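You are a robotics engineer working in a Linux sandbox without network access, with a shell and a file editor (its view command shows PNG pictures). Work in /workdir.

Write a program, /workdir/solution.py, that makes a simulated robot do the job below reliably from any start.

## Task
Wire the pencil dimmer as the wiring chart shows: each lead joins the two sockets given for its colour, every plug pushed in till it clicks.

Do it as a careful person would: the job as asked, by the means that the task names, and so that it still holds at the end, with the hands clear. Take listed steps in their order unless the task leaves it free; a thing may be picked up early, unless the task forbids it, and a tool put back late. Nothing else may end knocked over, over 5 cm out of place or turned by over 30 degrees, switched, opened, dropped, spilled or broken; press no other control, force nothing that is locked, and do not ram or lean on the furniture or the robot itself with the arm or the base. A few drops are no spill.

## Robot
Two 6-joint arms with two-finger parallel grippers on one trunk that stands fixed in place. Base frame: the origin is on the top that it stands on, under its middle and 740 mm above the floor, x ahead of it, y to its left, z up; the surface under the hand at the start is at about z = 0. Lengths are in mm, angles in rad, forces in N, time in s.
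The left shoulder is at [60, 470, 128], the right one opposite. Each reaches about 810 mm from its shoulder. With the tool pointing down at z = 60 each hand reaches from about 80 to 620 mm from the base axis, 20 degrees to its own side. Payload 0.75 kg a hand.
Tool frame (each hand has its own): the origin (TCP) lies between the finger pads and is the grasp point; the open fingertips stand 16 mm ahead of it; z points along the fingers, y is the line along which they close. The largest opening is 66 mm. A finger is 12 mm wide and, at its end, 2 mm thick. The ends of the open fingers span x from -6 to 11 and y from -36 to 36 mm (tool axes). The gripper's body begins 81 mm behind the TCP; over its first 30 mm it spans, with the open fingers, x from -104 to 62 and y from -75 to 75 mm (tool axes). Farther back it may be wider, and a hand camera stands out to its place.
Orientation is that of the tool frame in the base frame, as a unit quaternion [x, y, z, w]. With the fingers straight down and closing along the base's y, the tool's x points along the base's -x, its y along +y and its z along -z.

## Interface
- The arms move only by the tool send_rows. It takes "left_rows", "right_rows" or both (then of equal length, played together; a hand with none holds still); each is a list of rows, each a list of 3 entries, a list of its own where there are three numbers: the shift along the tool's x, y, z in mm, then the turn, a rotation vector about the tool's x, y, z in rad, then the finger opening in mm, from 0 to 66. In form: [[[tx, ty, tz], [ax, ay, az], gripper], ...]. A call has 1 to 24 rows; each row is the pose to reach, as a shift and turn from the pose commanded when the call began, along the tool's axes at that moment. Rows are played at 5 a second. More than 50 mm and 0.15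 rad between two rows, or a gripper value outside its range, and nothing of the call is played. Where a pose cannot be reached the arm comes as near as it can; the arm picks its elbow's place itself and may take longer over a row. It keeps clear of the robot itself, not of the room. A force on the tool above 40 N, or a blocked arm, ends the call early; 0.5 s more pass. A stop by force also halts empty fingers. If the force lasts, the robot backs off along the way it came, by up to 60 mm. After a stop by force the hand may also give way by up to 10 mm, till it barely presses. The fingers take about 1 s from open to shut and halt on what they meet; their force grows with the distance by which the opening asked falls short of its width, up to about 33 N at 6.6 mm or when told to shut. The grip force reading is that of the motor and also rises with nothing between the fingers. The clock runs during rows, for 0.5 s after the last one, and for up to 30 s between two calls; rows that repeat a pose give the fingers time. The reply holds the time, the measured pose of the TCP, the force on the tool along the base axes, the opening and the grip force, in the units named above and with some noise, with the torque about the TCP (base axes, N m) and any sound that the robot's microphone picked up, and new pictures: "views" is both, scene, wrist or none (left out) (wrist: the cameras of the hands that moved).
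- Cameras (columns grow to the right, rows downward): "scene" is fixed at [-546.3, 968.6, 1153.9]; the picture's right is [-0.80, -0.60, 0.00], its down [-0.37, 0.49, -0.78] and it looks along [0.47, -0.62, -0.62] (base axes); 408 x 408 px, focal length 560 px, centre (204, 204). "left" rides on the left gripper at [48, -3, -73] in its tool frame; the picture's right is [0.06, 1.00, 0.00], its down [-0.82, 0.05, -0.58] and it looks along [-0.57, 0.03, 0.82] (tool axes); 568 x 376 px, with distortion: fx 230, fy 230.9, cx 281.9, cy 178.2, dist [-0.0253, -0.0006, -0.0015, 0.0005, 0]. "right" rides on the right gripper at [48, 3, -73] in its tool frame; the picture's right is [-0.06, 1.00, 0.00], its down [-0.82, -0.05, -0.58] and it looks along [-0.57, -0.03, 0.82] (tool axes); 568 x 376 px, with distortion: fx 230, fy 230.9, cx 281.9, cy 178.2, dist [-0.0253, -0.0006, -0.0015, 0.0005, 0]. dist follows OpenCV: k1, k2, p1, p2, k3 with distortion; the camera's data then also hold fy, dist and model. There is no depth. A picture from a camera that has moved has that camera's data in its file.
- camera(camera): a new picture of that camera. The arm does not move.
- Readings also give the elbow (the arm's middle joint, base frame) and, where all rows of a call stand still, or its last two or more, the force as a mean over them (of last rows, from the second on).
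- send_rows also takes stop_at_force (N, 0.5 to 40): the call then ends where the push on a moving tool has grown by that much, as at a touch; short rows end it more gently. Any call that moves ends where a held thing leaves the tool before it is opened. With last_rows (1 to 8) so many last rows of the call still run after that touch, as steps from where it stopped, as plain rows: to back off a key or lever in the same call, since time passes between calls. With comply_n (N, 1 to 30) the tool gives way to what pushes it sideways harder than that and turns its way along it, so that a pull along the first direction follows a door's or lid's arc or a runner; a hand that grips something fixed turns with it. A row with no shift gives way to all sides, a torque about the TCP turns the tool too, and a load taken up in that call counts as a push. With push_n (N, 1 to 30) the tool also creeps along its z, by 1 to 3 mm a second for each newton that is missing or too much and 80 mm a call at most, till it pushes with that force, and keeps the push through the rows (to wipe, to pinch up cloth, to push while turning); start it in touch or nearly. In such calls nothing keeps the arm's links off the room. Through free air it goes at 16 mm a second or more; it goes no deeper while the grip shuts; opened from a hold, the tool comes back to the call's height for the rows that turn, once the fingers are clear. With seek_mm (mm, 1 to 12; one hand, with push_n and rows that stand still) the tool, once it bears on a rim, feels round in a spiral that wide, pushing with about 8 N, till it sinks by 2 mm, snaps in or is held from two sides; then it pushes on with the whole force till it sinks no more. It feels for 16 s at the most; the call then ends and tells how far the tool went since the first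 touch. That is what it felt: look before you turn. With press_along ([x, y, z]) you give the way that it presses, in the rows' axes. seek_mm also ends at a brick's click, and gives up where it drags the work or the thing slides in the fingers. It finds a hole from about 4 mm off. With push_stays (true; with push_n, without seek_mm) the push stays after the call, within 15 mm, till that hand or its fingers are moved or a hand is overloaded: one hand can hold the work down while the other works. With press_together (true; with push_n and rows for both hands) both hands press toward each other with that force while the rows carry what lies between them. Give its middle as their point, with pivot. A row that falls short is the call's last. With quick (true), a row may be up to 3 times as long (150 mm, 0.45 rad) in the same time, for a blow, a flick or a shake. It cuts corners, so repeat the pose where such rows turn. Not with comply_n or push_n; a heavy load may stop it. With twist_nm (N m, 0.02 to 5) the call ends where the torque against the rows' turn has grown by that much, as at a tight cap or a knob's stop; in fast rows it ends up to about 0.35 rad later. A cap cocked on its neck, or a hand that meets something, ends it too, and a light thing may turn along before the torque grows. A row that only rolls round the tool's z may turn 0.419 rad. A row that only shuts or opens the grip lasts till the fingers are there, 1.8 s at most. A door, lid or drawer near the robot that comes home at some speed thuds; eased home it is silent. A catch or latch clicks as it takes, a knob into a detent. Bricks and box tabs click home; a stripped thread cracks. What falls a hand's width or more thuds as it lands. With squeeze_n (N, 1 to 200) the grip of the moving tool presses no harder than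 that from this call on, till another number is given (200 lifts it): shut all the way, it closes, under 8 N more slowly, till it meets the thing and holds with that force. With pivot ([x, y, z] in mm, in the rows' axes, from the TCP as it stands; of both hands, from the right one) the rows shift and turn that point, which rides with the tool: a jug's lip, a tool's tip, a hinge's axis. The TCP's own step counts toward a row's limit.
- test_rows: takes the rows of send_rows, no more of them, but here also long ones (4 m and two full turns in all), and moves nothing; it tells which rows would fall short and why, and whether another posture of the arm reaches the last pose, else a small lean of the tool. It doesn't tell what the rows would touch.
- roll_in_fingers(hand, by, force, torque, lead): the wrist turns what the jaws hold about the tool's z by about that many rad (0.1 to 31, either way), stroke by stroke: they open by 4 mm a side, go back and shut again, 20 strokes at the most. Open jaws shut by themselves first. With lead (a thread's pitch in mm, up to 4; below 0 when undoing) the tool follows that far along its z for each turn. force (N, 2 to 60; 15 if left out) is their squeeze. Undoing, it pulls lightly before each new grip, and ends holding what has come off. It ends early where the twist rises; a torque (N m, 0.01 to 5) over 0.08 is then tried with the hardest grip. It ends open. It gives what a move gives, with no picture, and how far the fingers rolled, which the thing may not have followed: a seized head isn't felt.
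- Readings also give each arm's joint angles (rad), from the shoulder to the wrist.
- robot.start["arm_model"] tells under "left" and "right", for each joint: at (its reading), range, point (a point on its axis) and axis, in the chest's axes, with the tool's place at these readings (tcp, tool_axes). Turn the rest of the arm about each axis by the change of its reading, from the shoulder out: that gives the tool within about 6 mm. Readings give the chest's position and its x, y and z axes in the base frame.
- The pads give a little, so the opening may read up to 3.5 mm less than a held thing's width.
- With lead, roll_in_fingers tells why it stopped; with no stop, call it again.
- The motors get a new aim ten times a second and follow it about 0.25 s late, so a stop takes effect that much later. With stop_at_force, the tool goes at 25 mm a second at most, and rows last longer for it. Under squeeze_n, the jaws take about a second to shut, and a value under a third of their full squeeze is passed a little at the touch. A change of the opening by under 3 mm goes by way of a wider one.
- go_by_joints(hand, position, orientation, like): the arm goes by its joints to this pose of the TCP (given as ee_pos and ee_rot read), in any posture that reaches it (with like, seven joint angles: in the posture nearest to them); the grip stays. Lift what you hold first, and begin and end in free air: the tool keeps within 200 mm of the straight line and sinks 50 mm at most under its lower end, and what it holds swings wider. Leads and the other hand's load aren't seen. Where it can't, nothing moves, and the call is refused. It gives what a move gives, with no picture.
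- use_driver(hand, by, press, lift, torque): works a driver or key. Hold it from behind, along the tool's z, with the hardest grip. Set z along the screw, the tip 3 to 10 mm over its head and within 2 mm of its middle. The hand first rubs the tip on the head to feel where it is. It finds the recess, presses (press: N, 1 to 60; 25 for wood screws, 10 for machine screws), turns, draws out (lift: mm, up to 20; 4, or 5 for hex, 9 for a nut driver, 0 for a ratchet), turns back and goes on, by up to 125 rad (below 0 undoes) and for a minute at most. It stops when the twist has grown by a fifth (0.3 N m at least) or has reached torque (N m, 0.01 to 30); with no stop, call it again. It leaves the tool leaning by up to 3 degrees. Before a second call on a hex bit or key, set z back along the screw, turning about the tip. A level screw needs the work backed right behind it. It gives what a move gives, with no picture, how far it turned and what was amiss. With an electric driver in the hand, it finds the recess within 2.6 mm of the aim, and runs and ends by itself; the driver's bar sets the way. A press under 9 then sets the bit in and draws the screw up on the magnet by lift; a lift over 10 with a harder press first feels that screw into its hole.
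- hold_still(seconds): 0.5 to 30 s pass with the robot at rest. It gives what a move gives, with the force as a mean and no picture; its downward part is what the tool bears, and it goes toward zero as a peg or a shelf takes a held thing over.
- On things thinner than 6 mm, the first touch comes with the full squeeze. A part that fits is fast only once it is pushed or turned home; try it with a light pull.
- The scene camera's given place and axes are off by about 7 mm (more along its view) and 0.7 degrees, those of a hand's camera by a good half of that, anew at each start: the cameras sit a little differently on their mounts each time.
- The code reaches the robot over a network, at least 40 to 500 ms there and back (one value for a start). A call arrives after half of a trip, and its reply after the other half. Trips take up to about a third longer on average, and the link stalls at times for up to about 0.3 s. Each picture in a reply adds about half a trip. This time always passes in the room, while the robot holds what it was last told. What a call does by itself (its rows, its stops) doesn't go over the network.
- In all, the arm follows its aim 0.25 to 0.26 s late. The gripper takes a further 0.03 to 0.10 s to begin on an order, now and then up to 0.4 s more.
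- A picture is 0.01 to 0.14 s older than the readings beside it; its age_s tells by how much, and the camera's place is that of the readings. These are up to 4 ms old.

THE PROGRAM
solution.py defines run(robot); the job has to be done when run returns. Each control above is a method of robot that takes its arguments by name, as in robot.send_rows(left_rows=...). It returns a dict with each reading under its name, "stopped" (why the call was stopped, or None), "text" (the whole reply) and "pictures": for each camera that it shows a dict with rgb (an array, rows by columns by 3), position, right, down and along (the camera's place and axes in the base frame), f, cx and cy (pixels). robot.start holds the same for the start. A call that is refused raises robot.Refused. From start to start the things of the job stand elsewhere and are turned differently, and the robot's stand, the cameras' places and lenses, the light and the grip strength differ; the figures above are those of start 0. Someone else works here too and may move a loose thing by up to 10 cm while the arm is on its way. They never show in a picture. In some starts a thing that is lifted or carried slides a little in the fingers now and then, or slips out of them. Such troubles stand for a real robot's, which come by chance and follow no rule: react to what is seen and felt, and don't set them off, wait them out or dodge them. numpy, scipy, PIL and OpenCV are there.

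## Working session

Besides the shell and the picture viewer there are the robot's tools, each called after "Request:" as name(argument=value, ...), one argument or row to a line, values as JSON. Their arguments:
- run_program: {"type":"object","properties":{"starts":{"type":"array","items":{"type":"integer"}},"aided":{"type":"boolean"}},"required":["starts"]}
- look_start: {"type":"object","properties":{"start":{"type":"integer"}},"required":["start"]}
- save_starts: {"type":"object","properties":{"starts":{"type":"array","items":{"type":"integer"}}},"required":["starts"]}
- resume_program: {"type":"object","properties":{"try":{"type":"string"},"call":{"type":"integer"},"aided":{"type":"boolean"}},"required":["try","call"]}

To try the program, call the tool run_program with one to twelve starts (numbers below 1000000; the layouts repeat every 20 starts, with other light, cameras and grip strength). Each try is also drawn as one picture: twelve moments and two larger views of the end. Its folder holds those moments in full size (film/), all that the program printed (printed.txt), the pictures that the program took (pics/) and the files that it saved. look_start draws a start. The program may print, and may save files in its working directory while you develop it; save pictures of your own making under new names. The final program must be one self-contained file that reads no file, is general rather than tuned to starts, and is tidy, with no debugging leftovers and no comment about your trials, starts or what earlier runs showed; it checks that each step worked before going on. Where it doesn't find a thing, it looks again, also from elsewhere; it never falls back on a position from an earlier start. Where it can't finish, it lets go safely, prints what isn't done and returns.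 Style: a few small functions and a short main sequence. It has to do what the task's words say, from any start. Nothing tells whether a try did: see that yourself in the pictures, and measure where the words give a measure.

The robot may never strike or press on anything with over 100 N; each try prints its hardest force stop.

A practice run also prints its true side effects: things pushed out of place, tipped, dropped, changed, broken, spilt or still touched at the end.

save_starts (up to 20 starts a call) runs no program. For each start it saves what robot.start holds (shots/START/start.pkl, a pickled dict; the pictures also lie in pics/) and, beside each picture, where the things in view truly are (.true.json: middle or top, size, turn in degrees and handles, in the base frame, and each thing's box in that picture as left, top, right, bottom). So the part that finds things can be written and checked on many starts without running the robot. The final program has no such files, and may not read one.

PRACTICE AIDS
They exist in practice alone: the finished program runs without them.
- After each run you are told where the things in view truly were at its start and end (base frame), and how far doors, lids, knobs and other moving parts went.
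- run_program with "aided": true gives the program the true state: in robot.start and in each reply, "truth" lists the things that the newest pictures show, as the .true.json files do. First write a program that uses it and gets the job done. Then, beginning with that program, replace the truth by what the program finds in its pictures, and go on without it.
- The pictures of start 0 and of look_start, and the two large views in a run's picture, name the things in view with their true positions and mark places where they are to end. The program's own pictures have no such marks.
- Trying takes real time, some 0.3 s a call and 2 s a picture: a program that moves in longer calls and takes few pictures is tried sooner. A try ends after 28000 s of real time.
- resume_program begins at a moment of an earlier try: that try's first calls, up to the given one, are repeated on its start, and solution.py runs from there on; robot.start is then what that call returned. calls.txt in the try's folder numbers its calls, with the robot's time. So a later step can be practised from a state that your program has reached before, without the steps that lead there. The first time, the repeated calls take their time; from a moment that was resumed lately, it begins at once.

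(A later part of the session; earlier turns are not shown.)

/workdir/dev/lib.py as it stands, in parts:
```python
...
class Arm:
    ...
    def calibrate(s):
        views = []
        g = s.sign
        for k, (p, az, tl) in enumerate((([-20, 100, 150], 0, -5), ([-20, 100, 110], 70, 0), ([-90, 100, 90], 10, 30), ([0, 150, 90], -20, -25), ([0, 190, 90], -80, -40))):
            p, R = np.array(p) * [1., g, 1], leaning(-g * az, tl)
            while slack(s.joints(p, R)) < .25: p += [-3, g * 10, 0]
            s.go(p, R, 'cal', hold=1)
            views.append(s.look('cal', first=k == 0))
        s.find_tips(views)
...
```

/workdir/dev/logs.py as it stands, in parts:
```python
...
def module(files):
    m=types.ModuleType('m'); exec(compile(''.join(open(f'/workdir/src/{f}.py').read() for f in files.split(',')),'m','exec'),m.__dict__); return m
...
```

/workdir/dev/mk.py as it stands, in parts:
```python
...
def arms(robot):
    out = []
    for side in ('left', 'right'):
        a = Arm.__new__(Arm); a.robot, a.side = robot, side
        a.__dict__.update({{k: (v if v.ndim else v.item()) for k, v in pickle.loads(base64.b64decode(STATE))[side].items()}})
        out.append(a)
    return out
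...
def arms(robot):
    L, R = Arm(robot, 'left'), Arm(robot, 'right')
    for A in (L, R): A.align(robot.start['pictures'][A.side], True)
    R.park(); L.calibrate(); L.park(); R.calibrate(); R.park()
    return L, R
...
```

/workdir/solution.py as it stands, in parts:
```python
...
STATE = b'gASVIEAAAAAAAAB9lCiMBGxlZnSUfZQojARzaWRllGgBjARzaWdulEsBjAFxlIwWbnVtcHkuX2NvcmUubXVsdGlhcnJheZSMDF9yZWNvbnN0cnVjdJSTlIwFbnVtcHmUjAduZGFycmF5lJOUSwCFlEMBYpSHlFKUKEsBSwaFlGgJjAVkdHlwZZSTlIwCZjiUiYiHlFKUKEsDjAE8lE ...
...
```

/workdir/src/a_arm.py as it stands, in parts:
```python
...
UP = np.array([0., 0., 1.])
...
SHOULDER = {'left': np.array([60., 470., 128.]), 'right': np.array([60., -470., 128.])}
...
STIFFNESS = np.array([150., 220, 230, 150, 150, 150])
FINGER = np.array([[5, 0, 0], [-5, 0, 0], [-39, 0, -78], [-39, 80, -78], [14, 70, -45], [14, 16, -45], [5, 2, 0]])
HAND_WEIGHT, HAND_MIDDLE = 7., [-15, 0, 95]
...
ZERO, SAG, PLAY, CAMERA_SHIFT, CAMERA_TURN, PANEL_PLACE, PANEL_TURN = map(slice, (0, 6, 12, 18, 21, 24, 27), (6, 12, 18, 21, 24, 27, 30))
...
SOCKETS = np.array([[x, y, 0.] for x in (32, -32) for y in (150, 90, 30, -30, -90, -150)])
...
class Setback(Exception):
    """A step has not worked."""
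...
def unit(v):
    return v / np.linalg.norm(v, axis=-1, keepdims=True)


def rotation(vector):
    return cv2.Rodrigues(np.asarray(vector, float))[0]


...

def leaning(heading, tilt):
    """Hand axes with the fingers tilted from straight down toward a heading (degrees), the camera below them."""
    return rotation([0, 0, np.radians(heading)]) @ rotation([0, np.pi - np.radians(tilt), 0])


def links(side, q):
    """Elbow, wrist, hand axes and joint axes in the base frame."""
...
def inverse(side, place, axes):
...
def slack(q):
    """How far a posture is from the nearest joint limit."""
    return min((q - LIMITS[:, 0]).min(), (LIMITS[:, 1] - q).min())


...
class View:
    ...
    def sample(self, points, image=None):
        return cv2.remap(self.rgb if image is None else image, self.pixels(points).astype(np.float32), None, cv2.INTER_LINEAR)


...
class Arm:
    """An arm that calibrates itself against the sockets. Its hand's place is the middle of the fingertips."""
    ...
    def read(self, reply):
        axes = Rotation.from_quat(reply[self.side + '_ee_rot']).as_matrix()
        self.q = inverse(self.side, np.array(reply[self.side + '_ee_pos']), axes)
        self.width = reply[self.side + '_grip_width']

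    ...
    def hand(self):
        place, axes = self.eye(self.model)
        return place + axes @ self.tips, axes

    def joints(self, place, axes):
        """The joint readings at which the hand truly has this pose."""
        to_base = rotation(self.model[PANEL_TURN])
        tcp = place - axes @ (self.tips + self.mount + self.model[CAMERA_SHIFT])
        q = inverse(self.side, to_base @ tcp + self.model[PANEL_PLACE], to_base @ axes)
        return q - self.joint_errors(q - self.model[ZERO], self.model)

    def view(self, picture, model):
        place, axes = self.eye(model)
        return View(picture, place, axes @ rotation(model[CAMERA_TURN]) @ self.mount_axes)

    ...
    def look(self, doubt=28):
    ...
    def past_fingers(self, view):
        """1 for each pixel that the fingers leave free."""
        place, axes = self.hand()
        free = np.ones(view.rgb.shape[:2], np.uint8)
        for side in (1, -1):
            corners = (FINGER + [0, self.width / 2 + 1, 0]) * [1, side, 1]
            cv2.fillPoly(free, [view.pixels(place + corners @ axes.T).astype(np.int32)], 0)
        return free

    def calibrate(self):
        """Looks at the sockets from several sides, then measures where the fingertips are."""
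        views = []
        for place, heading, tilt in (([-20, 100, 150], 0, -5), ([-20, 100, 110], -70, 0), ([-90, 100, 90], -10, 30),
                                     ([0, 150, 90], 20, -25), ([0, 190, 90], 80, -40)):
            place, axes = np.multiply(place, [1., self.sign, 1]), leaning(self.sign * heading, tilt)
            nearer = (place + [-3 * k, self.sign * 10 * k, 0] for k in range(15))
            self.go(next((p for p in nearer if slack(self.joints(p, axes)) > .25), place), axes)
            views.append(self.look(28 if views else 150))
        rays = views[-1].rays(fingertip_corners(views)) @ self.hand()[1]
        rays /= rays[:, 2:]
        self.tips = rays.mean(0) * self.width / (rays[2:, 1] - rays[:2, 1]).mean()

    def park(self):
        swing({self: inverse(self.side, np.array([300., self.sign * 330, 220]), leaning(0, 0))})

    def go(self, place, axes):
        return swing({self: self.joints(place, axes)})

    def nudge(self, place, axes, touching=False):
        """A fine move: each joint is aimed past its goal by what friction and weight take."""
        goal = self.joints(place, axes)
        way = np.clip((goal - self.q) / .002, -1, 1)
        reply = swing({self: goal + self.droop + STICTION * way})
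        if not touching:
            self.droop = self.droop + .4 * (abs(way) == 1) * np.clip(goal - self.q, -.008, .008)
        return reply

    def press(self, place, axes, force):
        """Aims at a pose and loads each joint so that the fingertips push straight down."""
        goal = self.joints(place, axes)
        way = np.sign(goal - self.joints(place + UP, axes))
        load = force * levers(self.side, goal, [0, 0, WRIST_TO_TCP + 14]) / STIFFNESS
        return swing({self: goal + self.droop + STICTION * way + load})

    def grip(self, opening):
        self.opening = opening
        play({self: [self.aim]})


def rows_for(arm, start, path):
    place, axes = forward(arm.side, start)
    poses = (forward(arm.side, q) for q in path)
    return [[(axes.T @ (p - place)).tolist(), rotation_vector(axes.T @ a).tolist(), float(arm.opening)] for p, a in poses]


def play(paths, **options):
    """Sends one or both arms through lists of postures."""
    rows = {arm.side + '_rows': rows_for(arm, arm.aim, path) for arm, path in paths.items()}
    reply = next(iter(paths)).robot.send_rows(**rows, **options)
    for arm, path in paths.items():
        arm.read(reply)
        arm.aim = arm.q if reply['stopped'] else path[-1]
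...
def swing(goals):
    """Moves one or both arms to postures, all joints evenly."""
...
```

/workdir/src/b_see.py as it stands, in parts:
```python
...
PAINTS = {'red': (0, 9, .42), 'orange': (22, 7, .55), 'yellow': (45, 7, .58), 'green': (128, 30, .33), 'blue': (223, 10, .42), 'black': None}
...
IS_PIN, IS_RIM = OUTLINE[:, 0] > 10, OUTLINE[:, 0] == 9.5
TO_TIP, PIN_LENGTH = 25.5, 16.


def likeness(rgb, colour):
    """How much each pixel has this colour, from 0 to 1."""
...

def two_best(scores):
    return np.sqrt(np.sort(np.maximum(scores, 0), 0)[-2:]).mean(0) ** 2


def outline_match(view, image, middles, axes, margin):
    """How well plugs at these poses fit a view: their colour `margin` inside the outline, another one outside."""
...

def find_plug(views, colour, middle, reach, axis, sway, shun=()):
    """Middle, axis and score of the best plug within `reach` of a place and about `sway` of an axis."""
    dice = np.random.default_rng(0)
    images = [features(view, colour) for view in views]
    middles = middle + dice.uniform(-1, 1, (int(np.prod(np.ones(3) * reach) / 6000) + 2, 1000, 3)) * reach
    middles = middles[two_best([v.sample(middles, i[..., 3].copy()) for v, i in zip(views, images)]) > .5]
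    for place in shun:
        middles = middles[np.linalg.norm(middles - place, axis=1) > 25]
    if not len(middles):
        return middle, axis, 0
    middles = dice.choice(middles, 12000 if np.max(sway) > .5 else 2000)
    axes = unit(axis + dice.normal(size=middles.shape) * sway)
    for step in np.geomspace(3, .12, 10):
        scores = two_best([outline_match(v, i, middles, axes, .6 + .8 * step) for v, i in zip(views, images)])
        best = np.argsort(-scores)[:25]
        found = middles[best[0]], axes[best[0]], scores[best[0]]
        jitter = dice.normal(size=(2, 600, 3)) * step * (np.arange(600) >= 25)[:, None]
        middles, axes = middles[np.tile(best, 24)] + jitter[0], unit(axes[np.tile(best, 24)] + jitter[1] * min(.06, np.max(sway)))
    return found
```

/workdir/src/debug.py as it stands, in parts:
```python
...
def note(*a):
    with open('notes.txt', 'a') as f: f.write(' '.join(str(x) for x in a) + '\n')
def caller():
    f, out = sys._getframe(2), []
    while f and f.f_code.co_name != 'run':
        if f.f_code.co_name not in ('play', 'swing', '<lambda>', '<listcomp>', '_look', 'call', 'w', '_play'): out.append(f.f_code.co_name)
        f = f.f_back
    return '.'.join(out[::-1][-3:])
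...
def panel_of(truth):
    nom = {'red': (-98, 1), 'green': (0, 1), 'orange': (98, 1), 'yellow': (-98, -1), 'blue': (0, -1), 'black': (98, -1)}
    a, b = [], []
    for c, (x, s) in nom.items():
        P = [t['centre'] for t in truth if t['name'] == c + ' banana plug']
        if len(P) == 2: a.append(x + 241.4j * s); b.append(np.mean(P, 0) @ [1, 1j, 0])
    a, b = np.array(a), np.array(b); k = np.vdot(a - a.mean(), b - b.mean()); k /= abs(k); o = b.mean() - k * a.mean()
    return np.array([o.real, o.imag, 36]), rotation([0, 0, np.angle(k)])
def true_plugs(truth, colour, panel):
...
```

View /workdir/tmp/v.png

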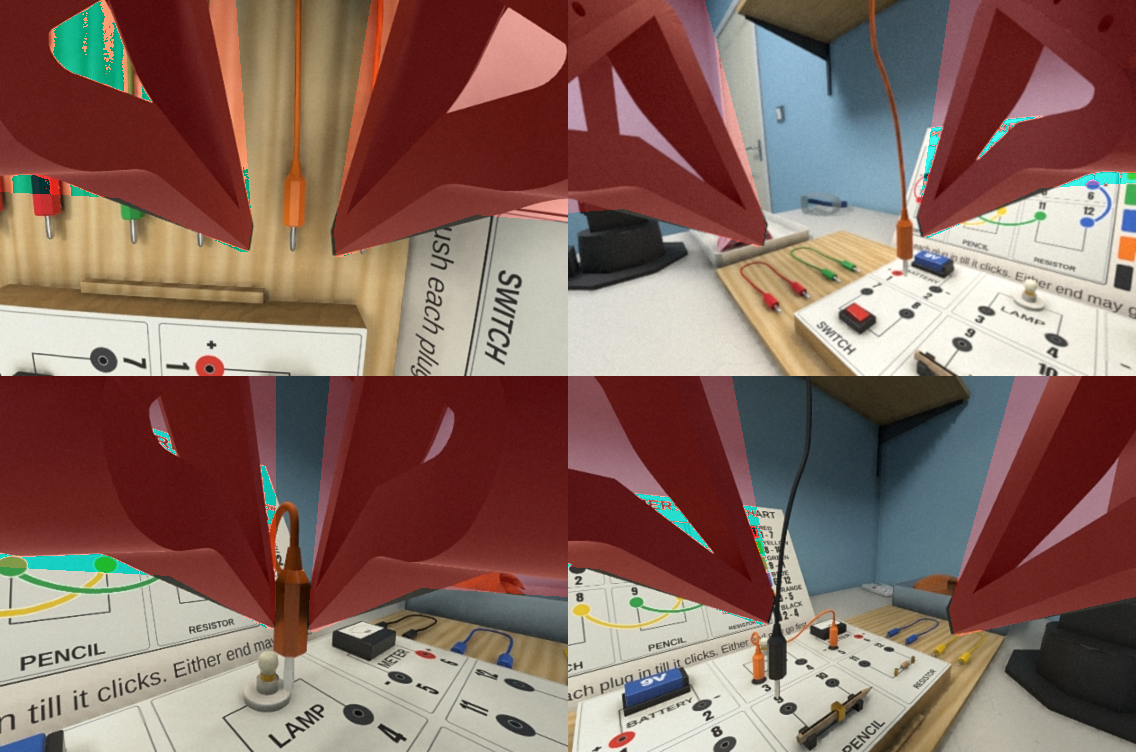

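```bash
cd /workdir && python3 - <<'E'
s=open('src/a_arm.py').read()
s=s.replace('''            place, axes = np.multiply(place, [1., self.sign, 1]), leaning(self.sign * heading, tilt)
            nearer = (place + [-3 * k, self.sign * 10 * k, 0] for k in range(15))
            self.go(next((p for p in nearer if slack(self.joints(p, axes)) > .25), place), axes)
''','''            self.go_near(np.multiply(place, [1, self.sign, 1]), self.leaning(heading, tilt))
''')
s=s.replace("([-20, 100, 110], -70, 0), ([-90, 100, 90], -10, 30)","([-20, 100, 110], 70, 0), ([-90, 100, 90], 10, 30)").replace("([0, 150, 90], 20, -25), ([0, 190, 90], 80, -40)","([0, 150, 90], -20, -25), ([0, 190, 90], -80, -40)")
s=s.replace('''def leaning(heading, tilt):
    """Hand axes with the fingers tilted from straight down toward a heading (degrees), the camera below them."""
    return rotation([0, 0, np.radians(heading)]) @ rotation([0, np.pi - np.radians(tilt), 0])


''','')
s=s.replace('''    def park(self):
        swing({self: inverse(self.side, np.array([300., self.sign * 330, 220]), leaning(0, 0))})
''','''    def leaning(self, heading, tilt):
        """Hand axes with the fingers tilted from straight down toward a heading: 0 degrees is ahead, 90 the other arm's side."""
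        return rotation([0, 0, -self.sign * np.radians(heading)]) @ rotation([0, np.pi - np.radians(tilt), 0])

    def park(self):
        swing({self: inverse(self.side, np.array([260., self.sign * 300, 220]), self.leaning(20, 10))})
''')
s=s.replace('''    def nudge(self''','''    def go_near(self, place, axes):
        """Goes to a pose, or as near to it as the arm reaches with ease."""
        homeward = unit((SHOULDER[self.side] - self.model[PANEL_PLACE] - place) * [1, 1, 0])
        places = (place + way * homeward for way in range(0, 200, 10))
        self.go(next((p for p in places if slack(self.joints(p, axes)) > .15), place), axes)

    def nudge(self''')
s=s.replace("self.droop = self.droop + .4 * (abs(way) == 1) * np.clip(goal - self.q, -.008, .008)","self.droop = np.clip(self.droop + .4 * (abs(way) == 1) * np.clip(goal - self.q, -.008, .008), -.025, .025)")
s=s.replace('''        play({self: [self.aim]})
''','''        play({self: [self.aim]})

    def rise(self, height):
        place, axes = self.hand()
        if place[2] < height - 20:
            self.go_near(np.r_[place[:2], height], axes)

    def settle(self):
        """Makes the commanded pose the measured one, so that it is known again after a stop."""
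        now = self.robot.hold_still(seconds=.5)
        self.read(now)
        self.robot.go_by_joints(hand=self.side, position=now[self.side + '_ee_pos'], orientation=now[self.side + '_ee_rot'],
                                like=now[self.side + '_joint angles'])
        self.aim = self.q
''')
s=s.replace("[-39, 0, -78], [-39, 80, -78], [14, 70, -45], [14, 16, -45], [5, 2, 0]]","[-39, 2, -78], [-39, 80, -78], [15, 70, -45], [15, 16, -45], [6, 2, 0]]").replace("self.width / 2 + 1","self.width / 2")
open('src/a_arm.py','w').write(s)

s=open('src/b_see.py').read()
s=s.replace('''def two_best(scores):
    return np.sqrt(np.sort(np.maximum(scores, 0), 0)[-2:]).mean(0) ** 2
''','''def agreement(scores, count):
    return np.sqrt(np.sort(np.maximum(scores, 0), 0)[-count:]).mean(0) ** 2
''').replace("two_best([v.sample(middles, i[..., 3].copy()) for v, i in zip(views, images)])","agreement([v.sample(middles, i[..., 3].copy()) for v, i in zip(views, images)], 2)")
s=s.replace("two_best([outline_match(v, i, middles, axes, .6 + .8 * step) for v, i in zip(views, images)])","agreement([outline_match(v, i, middles, axes, .6 + .8 * step) for v, i in zip(views, images)], witnesses)").replace("shun=()):","shun=(), witnesses=3):").replace(", 2) > .5]",", 2) > .2 + .3 * (witnesses == 2)]")
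s+='''

def read_chart(view):
    """The two sockets of each colour, from the twelve dots of the chart's diagram; None if they are not all plain."""
    up, left = np.mgrid[20:230:1.5, 330:-150:-1.5]
    flat = view.sample(np.dstack([CHART_FOOT + up * np.sin(CHART_LEAN), left, up * np.cos(CHART_LEAN)]),
                       np.where(view.free[..., None], view.rgb, 255).astype(np.uint8))
    paints = [likeness(flat, colour).astype(np.float32) for colour in PAINTS]
    dots = np.array([cv2.blur(p, (6, 6)) - cv2.blur(p, (21, 21)) for p in paints])
    any_dot, best = dots.max(0), (0,)
    for scale, turn in itertools.product(np.arange(.85, 1.16, .02), np.arange(-.09, .1, .03)):
        grid = np.array([35 * column + 37j * row for row in (-.5, .5) for column in np.arange(-2.5, 3)]) * scale * np.exp(1j * turn)
        rows, columns = np.round([grid.imag, grid.real]).astype(int)
        total = sum(np.roll(any_dot, (-r, -c), (0, 1)) for r, c in zip(rows, columns))
        if total.max() > best[0]:
            r, c = np.unravel_index(total.argmax(), total.shape)
            best = total.max(), dots[:, (rows + r) % total.shape[0], (columns + c) % total.shape[1]]
    if best[0] and best[1].max(0).min() > .3:
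        wiring = {colour: np.flatnonzero(best[1].argmax(0) == k).tolist() for k, colour in enumerate(PAINTS)}
        if all(len(sockets) == 2 for sockets in wiring.values()):
            return wiring
'''
s=s.replace("TO_TIP, PIN_LENGTH = 25.5, 16.","TO_TIP, PIN_LENGTH = 25.5, 16.\nCHART_FOOT, CHART_LEAN = 172., np.radians(28)")
open('src/b_see.py','w').write(s)
E
cat > src/c_job.py <<'E'


# ---------------------------------------------------------------- room for the hands

# Blocks: middle x and y, half sizes, top. Table, board and panel; the panel's parts and the bins beside the board.
FLOORS = [(0, 0, 900, 900, -36), (0, 0, 150, 410, -24), (0, 0, 120, 180, 0)]
PARTS = [(-78, 120, 12, 18, 16), (-78, 0, 8, 50, 15), (-78, -120, 4, 26, 12), (78, 0, 18, 150, 30),
         (0, 600, 200, 187, 45), (0, -600, 200, 187, 45)]
HAND = np.array([[x, side * y, z] for side in (1, -1) for x, y, z in (
    (0, 15, -6), (11, 0, -25), (11, 23, -25), (-16, 23, -25), (16, 0, -50), (16, 17, -50), (16, 33, -50), (-27, 33, -50),
    (22, 0, -78), (22, 20, -78), (22, 36, -78), (-39, 36, -78), (15, 25, -97), (15, 50, -97), (15, 75, -97), (15, 75, -135),
    (-42, 0, -97), (-42, 40, -97), (-42, 75, -97), (-42, 75, -135), (40, 12, -86), (56, 12, -86), (59, 12, -108),
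    (35, 25, -140), (35, 25, -180), (35, 25, -230), (-35, 25, -230), (-75, 21, -100), (-107, 0, -112), (-107, 21, -112))], float)


def floor_under(place):
    return max(top for x, y, dx, dy, top in FLOORS if abs(place[0] - x) < dx and abs(place[1] - y) < dy)


def clearance(place, axes, seated):
    """The least distance of a hand in this pose from the kit, the seated plugs, the chart and the camera's pole."""
    points = place + HAND @ axes.T
    blocks = np.array(FLOORS + PARTS + [(*SOCKETS[s, :2], 6, 6, 56) for s in seated])[:, None]
    from_blocks = np.maximum((abs(points[:, :2] - blocks[..., :2]) - blocks[..., 2:4]).max(2), points[:, 2] - blocks[..., 4])
    from_chart = (CHART_FOOT - points[:, 0]) * np.cos(CHART_LEAN) + points[:, 2] * np.sin(CHART_LEAN)
    return min(from_blocks.min(), from_chart.min() - 5, points[:, 0].min() + 300)


def grasp_axes(axis, below, angle):
    """Hand axes with the fingers at an angle (degrees) to a plug, the camera on the side `below`."""
    below, angle = unit(below - axis * (below @ axis)), np.radians(angle)
    x, z = np.sin(angle) * axis + np.cos(angle) * below, np.cos(angle) * axis - np.sin(angle) * below
    return np.column_stack([x, np.cross(z, x), z])


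# ---------------------------------------------------------------- the job

HANGING_PLACE = np.array([-110., 60, 330])
BY_WIRE, WIRE_HOLD = 'by its wire', 65.
NARROW, WIDE = 28., 66.
PLAIN = .5


def grip_angle(arm):
    _, axis = arm.held
    return np.degrees(np.arctan2(axis[0], axis[2]))


def serves(arm, socket):
    return arm.sign * SOCKETS[socket, 1] > 0


class Job:
    """One hand lifts a lead by a plug, the other takes the end that hangs down, then the plugs go in one by one."""

    def __init__(self, robot):
        self.robot, self.arms = robot, (Arm(robot, 'left'), Arm(robot, 'right'))
        self.seated, self.survey, self.misses = set(), [], []

    def other(self, arm):
        return self.arms[arm is self.arms[0]]

    def calibrate(self):
        for arm in self.arms:
            self.other(arm).park()
            arm.calibrate()
        arm.park()

    def read_wiring(self):
        for place, arm in itertools.product(([100, 130, 175], [60, 100, 190], [110, 60, 160]), self.arms):
            arm.go_near(np.array(place), arm.leaning(20, 52))
            wiring = read_chart(arm.look())
            arm.park()
            if wiring:
                return wiring
        raise Setback('the chart cannot be read')

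    def look_around(self):
        self.survey = []
        for arm in self.arms:
            for x, y, tilt in ((40, 250, 15), (-10, 150, 15), (-65, 260, 15), (-100, 140, 10), (-130, 260, 0), (-160, 130, -5)):
                arm.go_near(np.array([x, arm.sign * y, 175]), arm.leaning(0, tilt))
                self.survey.append(arm.look())
            arm.park()

    def look_at(self, arm, target, heading, tilt):
        axes = arm.leaning(heading, tilt)
        place = target - 65 * axes @ unit(arm.tips)
        while clearance(place, axes, self.seated) < 30 and place[2] < 150:
            place = place + 10 * UP
        arm.go_near(place, axes)
        return arm.look()

    def plan_pick(self, middle, axis, sockets):
        """Merit, arm, place and axes of the best grip on a lying plug; a flat grip can go into a socket as it is."""
        plans = []
        for arm, angle, flip in itertools.product(self.arms, (48, 54, 75, 90, 110), (1, -1)):
            axes = grasp_axes(axis, UP, angle) * [flip, flip, 1]
            place = middle - 3 * axis
            place[2] = max(place[2] - 4, floor_under(place) + 4.5)
            room = min(clearance(place, axes, self.seated), 7, 50 * min(slack(arm.joints(place + z * UP, axes)) for z in (0, 90)))
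            usable = angle < 60 and flip == 1 and any(serves(arm, s) for s in sockets)
            plans.append((room + 2 * usable - abs(angle - (48 if usable else 90)) / 50 + arm.sign * middle[1] / 500, arm, place, axes))
        return max(plans, key=lambda plan: plan[0])

    def pick_up(self, colour, sockets):
        if not self.survey:
            self.look_around()
        plugs = []
        for _ in range(2):
            plugs.append(find_plug(self.survey, colour, np.array([-50, 0, 0]), [220, 440, 33], np.zeros(3), [1, 1, .25],
                                   self.misses + [plug[0] for plug in plugs], 2))
        middle, axis, score = max(plugs, key=lambda p: self.plan_pick(*p[:2], sockets)[0] + 30 * min(p[2], .85 * plugs[0][2]) - p[0][0] / 100)
        if score < .2:
            self.misses = []
            raise Setback(f'no {colour} plug is in sight')
        self.misses = [*self.misses[-1:], middle]
        arm = self.plan_pick(middle, axis, sockets)[1]
        arm.go_near(np.r_[min(middle[0], 20), middle[1], 140], arm.leaning(70, 10))
        views = [self.look_at(arm, middle, heading, 10) for heading in (70, -30)]
        middle, axis, score = find_plug(views, colour, middle, 18, np.zeros(3), [1, 1, .3])
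        merit, chosen, place, axes = self.plan_pick(middle, axis, sockets)
        if score < PLAIN or merit < -3:
            raise Setback(f'no {colour} plug can be gripped there')
        if chosen is not arm:
            arm.rise(140)
            arm.park()
            arm = chosen
        arm.opening = NARROW
        arm.go_near(np.r_[min(place[0], 20), place[1], 130], axes)
        arm.go(place + 45 * UP, axes)
        if find_plug([arm.look()], colour, middle, 5, axis, .05)[2] < PLAIN:
            raise Setback(f'the {colour} plug has moved')
        for height in (22, 10, 3, 0):
            arm.nudge(place + height * UP, axes, touching=height < 5)
        self.shut(arm, middle, axis)
        self.misses = []

    def shut(self, arm, middle, axis):
        arm.grip(0)
        place, axes = arm.hand()
        arm.held = (middle - place) @ axes * [1, 0, 1], unit(axis @ axes * [1, 0, 1])
        if not 8 < arm.width < 14:
            raise Setback('the fingers have missed the plug')

    def hang(self, arm):
        """Lifts a lead clear of everything and returns where its free end should hang."""
        self.other(arm).rise(140)
        self.other(arm).park()
        arm.rise(130)
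        x, y, z = arm.hand()[0]
        if z < 280:
            arm.go_near(np.array([min(x, 30), y, 320]), arm.leaning(70, 48))
        arm.go(HANGING_PLACE, arm.leaning(50, 48))
        return arm.hand()[0] + [28, 0, -230]

    def present(self, arm, socket):
        """Holds the plug that hangs from the gripped wire out to the other hand and returns its place."""
        arm.go(np.array([-120, SOCKETS[socket, 1] + 125 * arm.sign, 160]), arm.leaning(60, 72))
        return arm.hand()[0] - WIRE_HOLD * UP

    def take(self, arm, colour, middle, by_wire):
        """Grips a hanging plug, or the wire just above it."""
        arm.opening = WIDE
        arm.go_near(middle + [-110, 70 * arm.sign, 50], arm.leaning(20, 40))
        views = [self.look_at(arm, middle, heading, 40) for heading in (20, 75)]
        middle, axis, score = find_plug(views, colour, middle, 45, -UP, .12)
        if score < PLAIN:
            raise Setback(f'no {colour} plug hangs there')
        back = -arm.leaning(50, 90)[:, 2]
        arm.go(middle + 28 * back + 5 * UP, arm.leaning(50, 53))
        middle, axis, score = find_plug(views + [arm.look()], colour, middle, 4, axis, .04)
        axes = arm.leaning(50, 72) if by_wire else grasp_axes(axis, back, 52)
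        place = middle - (WIRE_HOLD if by_wire else 6) * axis + 5 * axes[:, 2]
        for way in (14, 3, 0):
            arm.nudge(place + way * back, axes)
        if by_wire:
            arm.grip(0)
            arm.held = BY_WIRE
        else:
            self.shut(arm, middle, axis)

    def move_both(self, poses):
        """Moves both hands together; one that is up high first steps aside."""
        for arm in self.arms:
            if arm.hand()[0][2] > 280:
                arm.go(HANGING_PLACE + [0, 130 * arm.sign, -90], arm.leaning(45, 48))
        swing({arm: arm.joints(*pose) for arm, pose in poses.items()})

    def let_go(self, arm):
        other = self.other(arm)
        if other.held and arm.held is not BY_WIRE:
            self.move_both({a: (np.array([-110, 60 + 85 * a.sign, 190]), a.leaning(50, 50)) for a in self.arms})
            self.move_both({other: (HANGING_PLACE, other.leaning(50, 48)),
                            arm: (HANGING_PLACE + [10, 50 * arm.sign, -205], arm.leaning(50, 65))})
        arm.held = None
        arm.grip(WIDE)
        place, axes = arm.hand()
        arm.go_near(place - 70 * axes[:, 2], axes)

    def socket_pose(self, arm, socket, middle, axis):
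        """The roomiest pose of a hand in which a plug, given in the hand's axes, stands upright with its tip on the socket."""
        def pose(heading):
            axes = arm.leaning(heading, np.degrees(np.arctan2(axis[0], axis[2])))
            return SOCKETS[socket] - axes @ (middle + TO_TIP * axis), axes

        def merit(heading):
            place, axes = pose(heading)
            ease = min(slack(arm.joints(place + z * UP, axes)) for z in (-PIN_LENGTH, 60))
            return min(clearance(place - PIN_LENGTH * UP, axes, self.seated - {socket}), 13, 40 * ease) - abs(heading - 30) / 25
        return pose(max(range(0, 91, 5), key=merit))

    def insert(self, arm, colour, socket):
        other = self.other(arm)
        place, axes = self.socket_pose(arm, socket, *arm.held)
        self.move_both({arm: (place + 85 * UP, axes), other: (SOCKETS[socket] + [-10, 130 * other.sign, 150], other.leaning(60, 50))})
        arm.go(place + 28 * UP, axes)
        views = [other.look(), arm.look()]
        place, axes = arm.hand()
        middle, axis, score = find_plug(views, colour, place + axes @ arm.held[0], 8, axes @ arm.held[1], .15)
        if score < PLAIN:
            self.let_go(arm)
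            raise Setback(f'the {colour} plug has shifted in the fingers')
        arm.held = (middle - place) @ axes, axis @ axes
        if not self.usable(arm):
            return
        place, axes = self.socket_pose(arm, socket, *arm.held)
        self.push_home(arm, self.enter(arm, place, axes), axes)
        self.seated.add(socket)
        arm.held = None
        swing({arm: arm.q})
        arm.grip(NARROW)
        arm.go(place - 55 * axes[:, 2], axes)
        arm.go_near(place - 70 * axes[:, 2] + 70 * UP, axes)

    def enter(self, arm, place, axes):
        """Feels for the hole with light touches and returns the place at which the pin went in."""
        ahead = unit(axes[:, 2] * [1, 1, 0])
        arm.nudge(place + 15 * UP, axes)
        for forth, aside in ((0, 0), (2.5, 0), (-2.5, 0), (0, 2.5), (0, -2.5)):
            spot = place + forth * ahead + aside * axes[:, 1]
            for height in (8, 4, 2):
                arm.nudge(spot + height * UP, axes)
            for depth, force in ((2, 0), (6, 2), (9, 3)):
                arm.press(spot - depth * UP, axes, force)
            if arm.hand()[0][2] < spot[2] - 5.5:
                return spot
        raise Setback('the pin does not find the hole')

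    def push_home(self, arm, place, axes):
        ahead = unit(axes[:, 2] * [1, 1, 0])
        for force, forth in ((5, 0), (9, 0), (12, 0), (15, 0), (15, -1.5), (15, 1.5), (19, 0), (19, -2.5), (19, 2.5), (22, 0)):
            if 'snap' in arm.press(place - PIN_LENGTH * UP + forth * ahead, axes, force)['text']:
                return
        self.pull_out(arm, place, axes)
        raise Setback('the plug does not click')

    def pull_out(self, arm, place, axes):
        for force in (5, 10, 14, 18, 22):
            arm.press(place - 5 * UP, axes, -force)
            if arm.hand()[0][2] > place[2] - 7:
                break

    def unplug(self, socket):
        """Takes a lead by its seated plug again, so that the loose end can be hung up."""
        arm = next(a for a in self.arms if serves(a, socket))
        axis = np.array([np.sin(.87), 0, np.cos(.87)])
        place, axes = self.socket_pose(arm, socket, 6 * axis - 4 * UP, axis)
        self.other(arm).park()
        arm.opening = NARROW
        arm.go(place - 40 * axes[:, 2] + 80 * UP, axes)
        arm.go(place - 40 * axes[:, 2], axes)
        arm.look()
        for way in (25, 10, 2, 0):
            arm.nudge(place - PIN_LENGTH * UP - way * axes[:, 2], axes)
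        self.shut(arm, SOCKETS[socket] + (TO_TIP - PIN_LENGTH) * UP, -UP)
        self.pull_out(arm, place, axes)
        self.seated.remove(socket)

    def usable(self, arm):
        return arm.held is not BY_WIRE and 30 < grip_angle(arm) < 61 and -4 < arm.held[0] @ arm.held[1] < 15

    def step(self, colour, sockets):
        """Does the next thing that a lead needs, going by what the hands hold."""
        empty = [s for s in sockets if s not in self.seated]
        holders = [arm for arm in self.arms if arm.held]
        ready = {arm: s for s in empty for arm in holders if serves(arm, s) and self.usable(arm)}
        spare = [arm for arm in holders if arm not in ready and (arm.held is not BY_WIRE or len(holders) > len(empty))]
        if not holders and len(empty) == 2:
            self.pick_up(colour, sockets)
        elif not holders:
            self.unplug(*self.seated.intersection(sockets))
        elif len(holders) < len(empty):
            taker = self.other(holders[0])
            self.take(taker, colour, self.hang(holders[0]), not any(serves(taker, s) for s in sockets))
        elif spare:
            self.let_go(spare[0])
        elif ready:
            self.insert(*[(arm, colour, s) for arm, s in ready.items()][0])
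        else:
            self.take(self.other(holders[0]), colour, self.present(holders[0], empty[0]), False)

    def recover(self):
        self.survey = []
        for arm in self.arms:
            arm.settle()
            if arm.held and not (.2 < arm.width < 6 if arm.held is BY_WIRE else 8 < arm.width < 14):
                arm.held = None
            if not arm.held:
                arm.grip(max(arm.opening, NARROW))
        for arm in self.arms:
            arm.rise(130)
            if not arm.held:
                arm.opening = WIDE
                arm.park()

    def wire(self, colour, sockets):
        for _ in range(25):
            try:
                self.step(colour, sockets)
            except Setback as setback:
                print(colour, setback)
                self.recover()
            if self.seated.issuperset(sockets):
                break
        for arm in self.arms:
            arm.opening = WIDE
            arm.park()


def awkwardness(sockets):
    """Back row first, and last the leads at the panel's ends, which the hands have to pass over."""
    x, y, _ = SOCKETS[sockets].mean(0)
    return abs(y) > 100, -x, y


def run(robot):
    job = Job(robot)
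    job.calibrate()
    wiring = job.read_wiring()
    for colour in sorted(wiring, key=lambda c: awkwardness(wiring[c])):
        job.wire(colour, wiring[colour])
E
cat >> src/debug.py <<'E'
if 'Job' in globals():
    _find0, _jinit0, _step0, _rec0, _chart0 = find_plug, Job.__init__, Job.step, Job.recover, read_chart
    PANEL, NREC = [None], [0]
    def find_plug(views, colour, *a):
        p, ax, s = _find0(views, colour, *a); o = ''
        for v in views[::-1]:
            T = true_plugs(v.truth, colour, PANEL[0]) if v.truth and PANEL[0] else []
            if T:
                ce, ta, tl = min(T, key=lambda x: np.linalg.norm(x[0] - p)); sd = unit(np.cross(ta, ce - views[-1].place)); B = np.array([np.cross(sd, ta), sd, ta])
                o = f'err {B @ (p - ce)} ang {np.degrees(B @ ax)[:2]}'
                if np.linalg.norm(p - ce) < 20: break
        note('  FIND', [v.n for v in views][-3:], colour, '%.2f' % s, p, (ax * 100).round().astype(int), o)
        with open('finds.pkl', 'ab') as f: pickle.dump(dict(tag=caller(), views=[v.n for v in views], colour=colour, args=a, out=(p, ax, s), panel=PANEL[0]), f)
        return p, ax, s
    def read_chart(v):
        w = _chart0(v); note('CHART', w); return w
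    def _jinit(j, robot):
        _jinit0(j, robot)
        if STATE: j.seated = set(SEATED)
        elif 'truth' in robot.start: PANEL[0] = panel_of(robot.start['truth'])
    def _step(j, colour, sockets):
        note('STEP', colour, sorted(j.seated), [(round(grip_angle(a)), a.held[0]) if isinstance(a.held, tuple) else a.held for a in j.arms])
        for a in j.arms:
            if isinstance(a.held, str): a.held = BY_WIRE
        try: _step0(j, colour, sockets)
        except Setback as e:
            note('SETBACK', e); NREC[0] += 1
            if NREC[0] > MAXREC: raise RuntimeError('too many')
            raise
    Job.__init__, Job.step = _jinit, _step
    MAXREC = 5
E
cat > dev/fake.py <<'E'
"""kinematic dry run: no pictures, ideal plugs"""
import sys; sys.path.insert(0,'/workdir/dev')
from logs import *
import traceback
np.set_printoptions(precision=2,suppress=True,linewidth=200)
for Y in (-45,-95,-145):
    m=module('a_arm,b_see,c_job'); T=[0]; worst={}
    def init(a,robot,side):
        a.robot=robot; a.side=side; a.sign=1 if side=='left' else -1; a.model=np.zeros(30); a.model[24:27]=335,Y,36; a.mount=np.array([48,0,-73.]); a.tips=np.array([2.75,0,16])-a.mount
        a.q=a.aim=m.inverse(side,np.array([335,a.sign*110,230.]),a.leaning(0,0)); a.opening=a.width=66; a.droop=np.zeros(6); a.held=None
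    m.Arm.__init__=init; m.STICTION*=0; m.STIFFNESS*=1e6
    def play(paths,**k):
        f=sys._getframe(1)
        while f.f_code.co_name in('swing','go','go_near','nudge','press','rise','move_both','look_at'): f=f.f_back
        tag=f'{f.f_code.co_name}:{f.f_lineno}'
        n=len(next(iter(paths.values()))); T[0]+=.8+.2*n
        for i in range(n):
            for a,p in paths.items(): a.q=a.aim=p[i]; a.width=max(a.opening,11)
            P=[a.hand()[0]+m.HAND@a.hand()[1].T for a in job.arms]
            d=np.linalg.norm(P[0][:,None]-P[1],axis=2).min()
            c=min(m.clearance(*a.hand(),job.seated-{CUR[0]}) for a in paths); s=min(m.slack(a.q) for a in paths)
            worst[tag]=np.minimum(worst.get(tag,[999]*3),[d,c,s])
        return {'stopped':None,'text':'snap'}
    m.play=play; m.Arm.look=lambda a,*k:0; CUR=[0]
    nom={'red':(-98,1),'green':(0,1),'orange':(98,1),'yellow':(-98,-1),'blue':(0,-1),'black':(98,-1)}
    def find(views,c,mid,reach,axis,sway,shun=(),w=3):
        if len(views)>3: return np.array([nom[c][0]+(21 if len(shun) else -21),241.4*nom[c][1],-18]),np.array([0.,-nom[c][1],0]),1
        return mid*1.,(axis if np.any(axis) else np.array([0.,-nom[c][1],0])),1
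    m.find_plug=find
    sp=m.Job.socket_pose
    def sp2(j,a,s,*k):
        p,R=sp(j,a,s,*k); CUR[0]=s; H[s+1]=(round(-a.sign*np.degrees(np.arctan2(R[1,2],R[0,2]))),round(m.clearance(p-16*m.UP,R,j.seated-{s}))); return p,R
    m.Job.socket_pose=sp2; H={}
    m.Job.recover=lambda j:(traceback.print_exc(),sys.exit())
    job=m.Job(None)
    for a in job.arms: a.park()
    W=dict(red=[0,6],yellow=[7,9],green=[8,10],blue=[5,11],orange=[2,4],black=[1,3]); m.read_chart=lambda v:W; job.read_wiring()
    for c in sorted(W,key=lambda c:m.awkwardness(W[c])): job.wire(c,W[c])
    print(Y,'time',T[0],H)
    for k,v in worst.items():
        if v[0]<50 or v[1]<25 or v[2]<.2: print('  ',k,v)
E
python3 dev/fake.py
```

```text
-45 time 566.7999999999997 {3: (30, 17), 5: (30, 15), 2: (40, 15), 4: (30, 17), 9: (0, 14), 11: (25, 15), 8: (30, 14), 10: (0, 14), 12: (10, 14), 6: (60, 15), 7: (75, 17), 1: (65, 15)}
   pick_up:576 [438.21  14.14   0.39]
   pick_up:580 [468.12   8.96   0.32]
   grip:309 [9.78 8.96 0.29]
   hang:595 [434.35  17.05   0.39]
   take:610 [  56.53 -102.67    0.67]
   take:611 [  4.88 -77.99   0.51]
   take:616 [39.76 11.24  0.41]
   take:621 [ 9.78 24.03  0.39]
   insert:661 [47.68 14.6   0.33]
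   insert:662 [50.88 18.6   0.28]
   enter:684 [56.11 16.74  0.28]
   enter:688 [58.28 14.74  0.28]
   enter:690 [62.62 13.56  0.28]
   push_home:698 [70.66 13.56  0.29]
   insert:676 [70.66 13.56  0.29]
   insert:678 [65.1  18.86  0.3 ]
   insert:679 [58.7  22.52  0.36]
   let_go:644 [31.18 10.28  0.42]
-95 time 570.1999999999992 {3: (30, 17), 5: (30, 15), 2: (40, 15), 4: (30, 17), 9: (0, 14), 11: (25, 15), 8: (30, 14), 10: (0, 14), 12: (10, 14), 6: (60, 15), 7: (80, 17), 1: (70, 13)}
   pick_up:576 [388.97  14.14   0.38]
   pick_up:580 [421.89   8.96   0.32]
   grip:309 [9.78 8.96 0.32]
   hang:595 [385.28  15.96   0.38]
   take:610 [  55.43 -102.67    0.67]
   take:611 [  3.96 -78.36   0.54]
   take:616 [39.76 11.24  0.4 ]
   take:621 [ 9.78 24.03  0.37]
   insert:661 [45.95  4.28  0.33]
   insert:662 [50.79 18.6   0.29]
   enter:684 [56.11 16.74  0.3 ]
   enter:688 [58.28 14.17  0.31]
   enter:690 [62.62 13.56  0.33]
   push_home:698 [70.66 13.42  0.33]
   insert:676 [70.66 13.42  0.33]
   insert:678 [64.84 18.97  0.34]
   insert:679 [58.7  22.52  0.37]
   let_go:644 [27.02 10.28  0.39]
-145 time 573.3999999999995 {3: (30, 17), 5: (25, 12), 2: (40, 15), 4: (25, 13), 9: (85, 13), 11: (25, 15), 8: (30, 14), 10: (0, 14), 12: (10, 14), 6: (60, 15), 7: (45, 13), 1: (75, 12)}
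   pick_up:576 [340.46  14.14   0.42]
   pick_up:580 [376.63   8.96   0.36]
   grip:309 [9.78 8.96 0.32]
   hang:595 [336.96  13.38   0.43]
   take:610 [  53.65 -102.67    0.64]
   take:611 [  5.93 -87.51   0.59]
   take:616 [39.76 11.24  0.36]
   take:621 [ 9.78 24.03  0.32]
   insert:661 [57.06  0.52  0.34]
   insert:662 [50.68 18.6   0.3 ]
   enter:684 [56.11 16.74  0.31]
   enter:688 [58.28 13.72  0.33]
   enter:690 [62.62 13.02  0.32]
   push_home:698 [70.66 11.66  0.32]
   insert:676 [70.66 11.66  0.32]
   insert:678 [64.47 19.4   0.35]
   insert:679 [58.7  22.52  0.4 ]
   let_go:644 [26.11 10.28  0.33]
```

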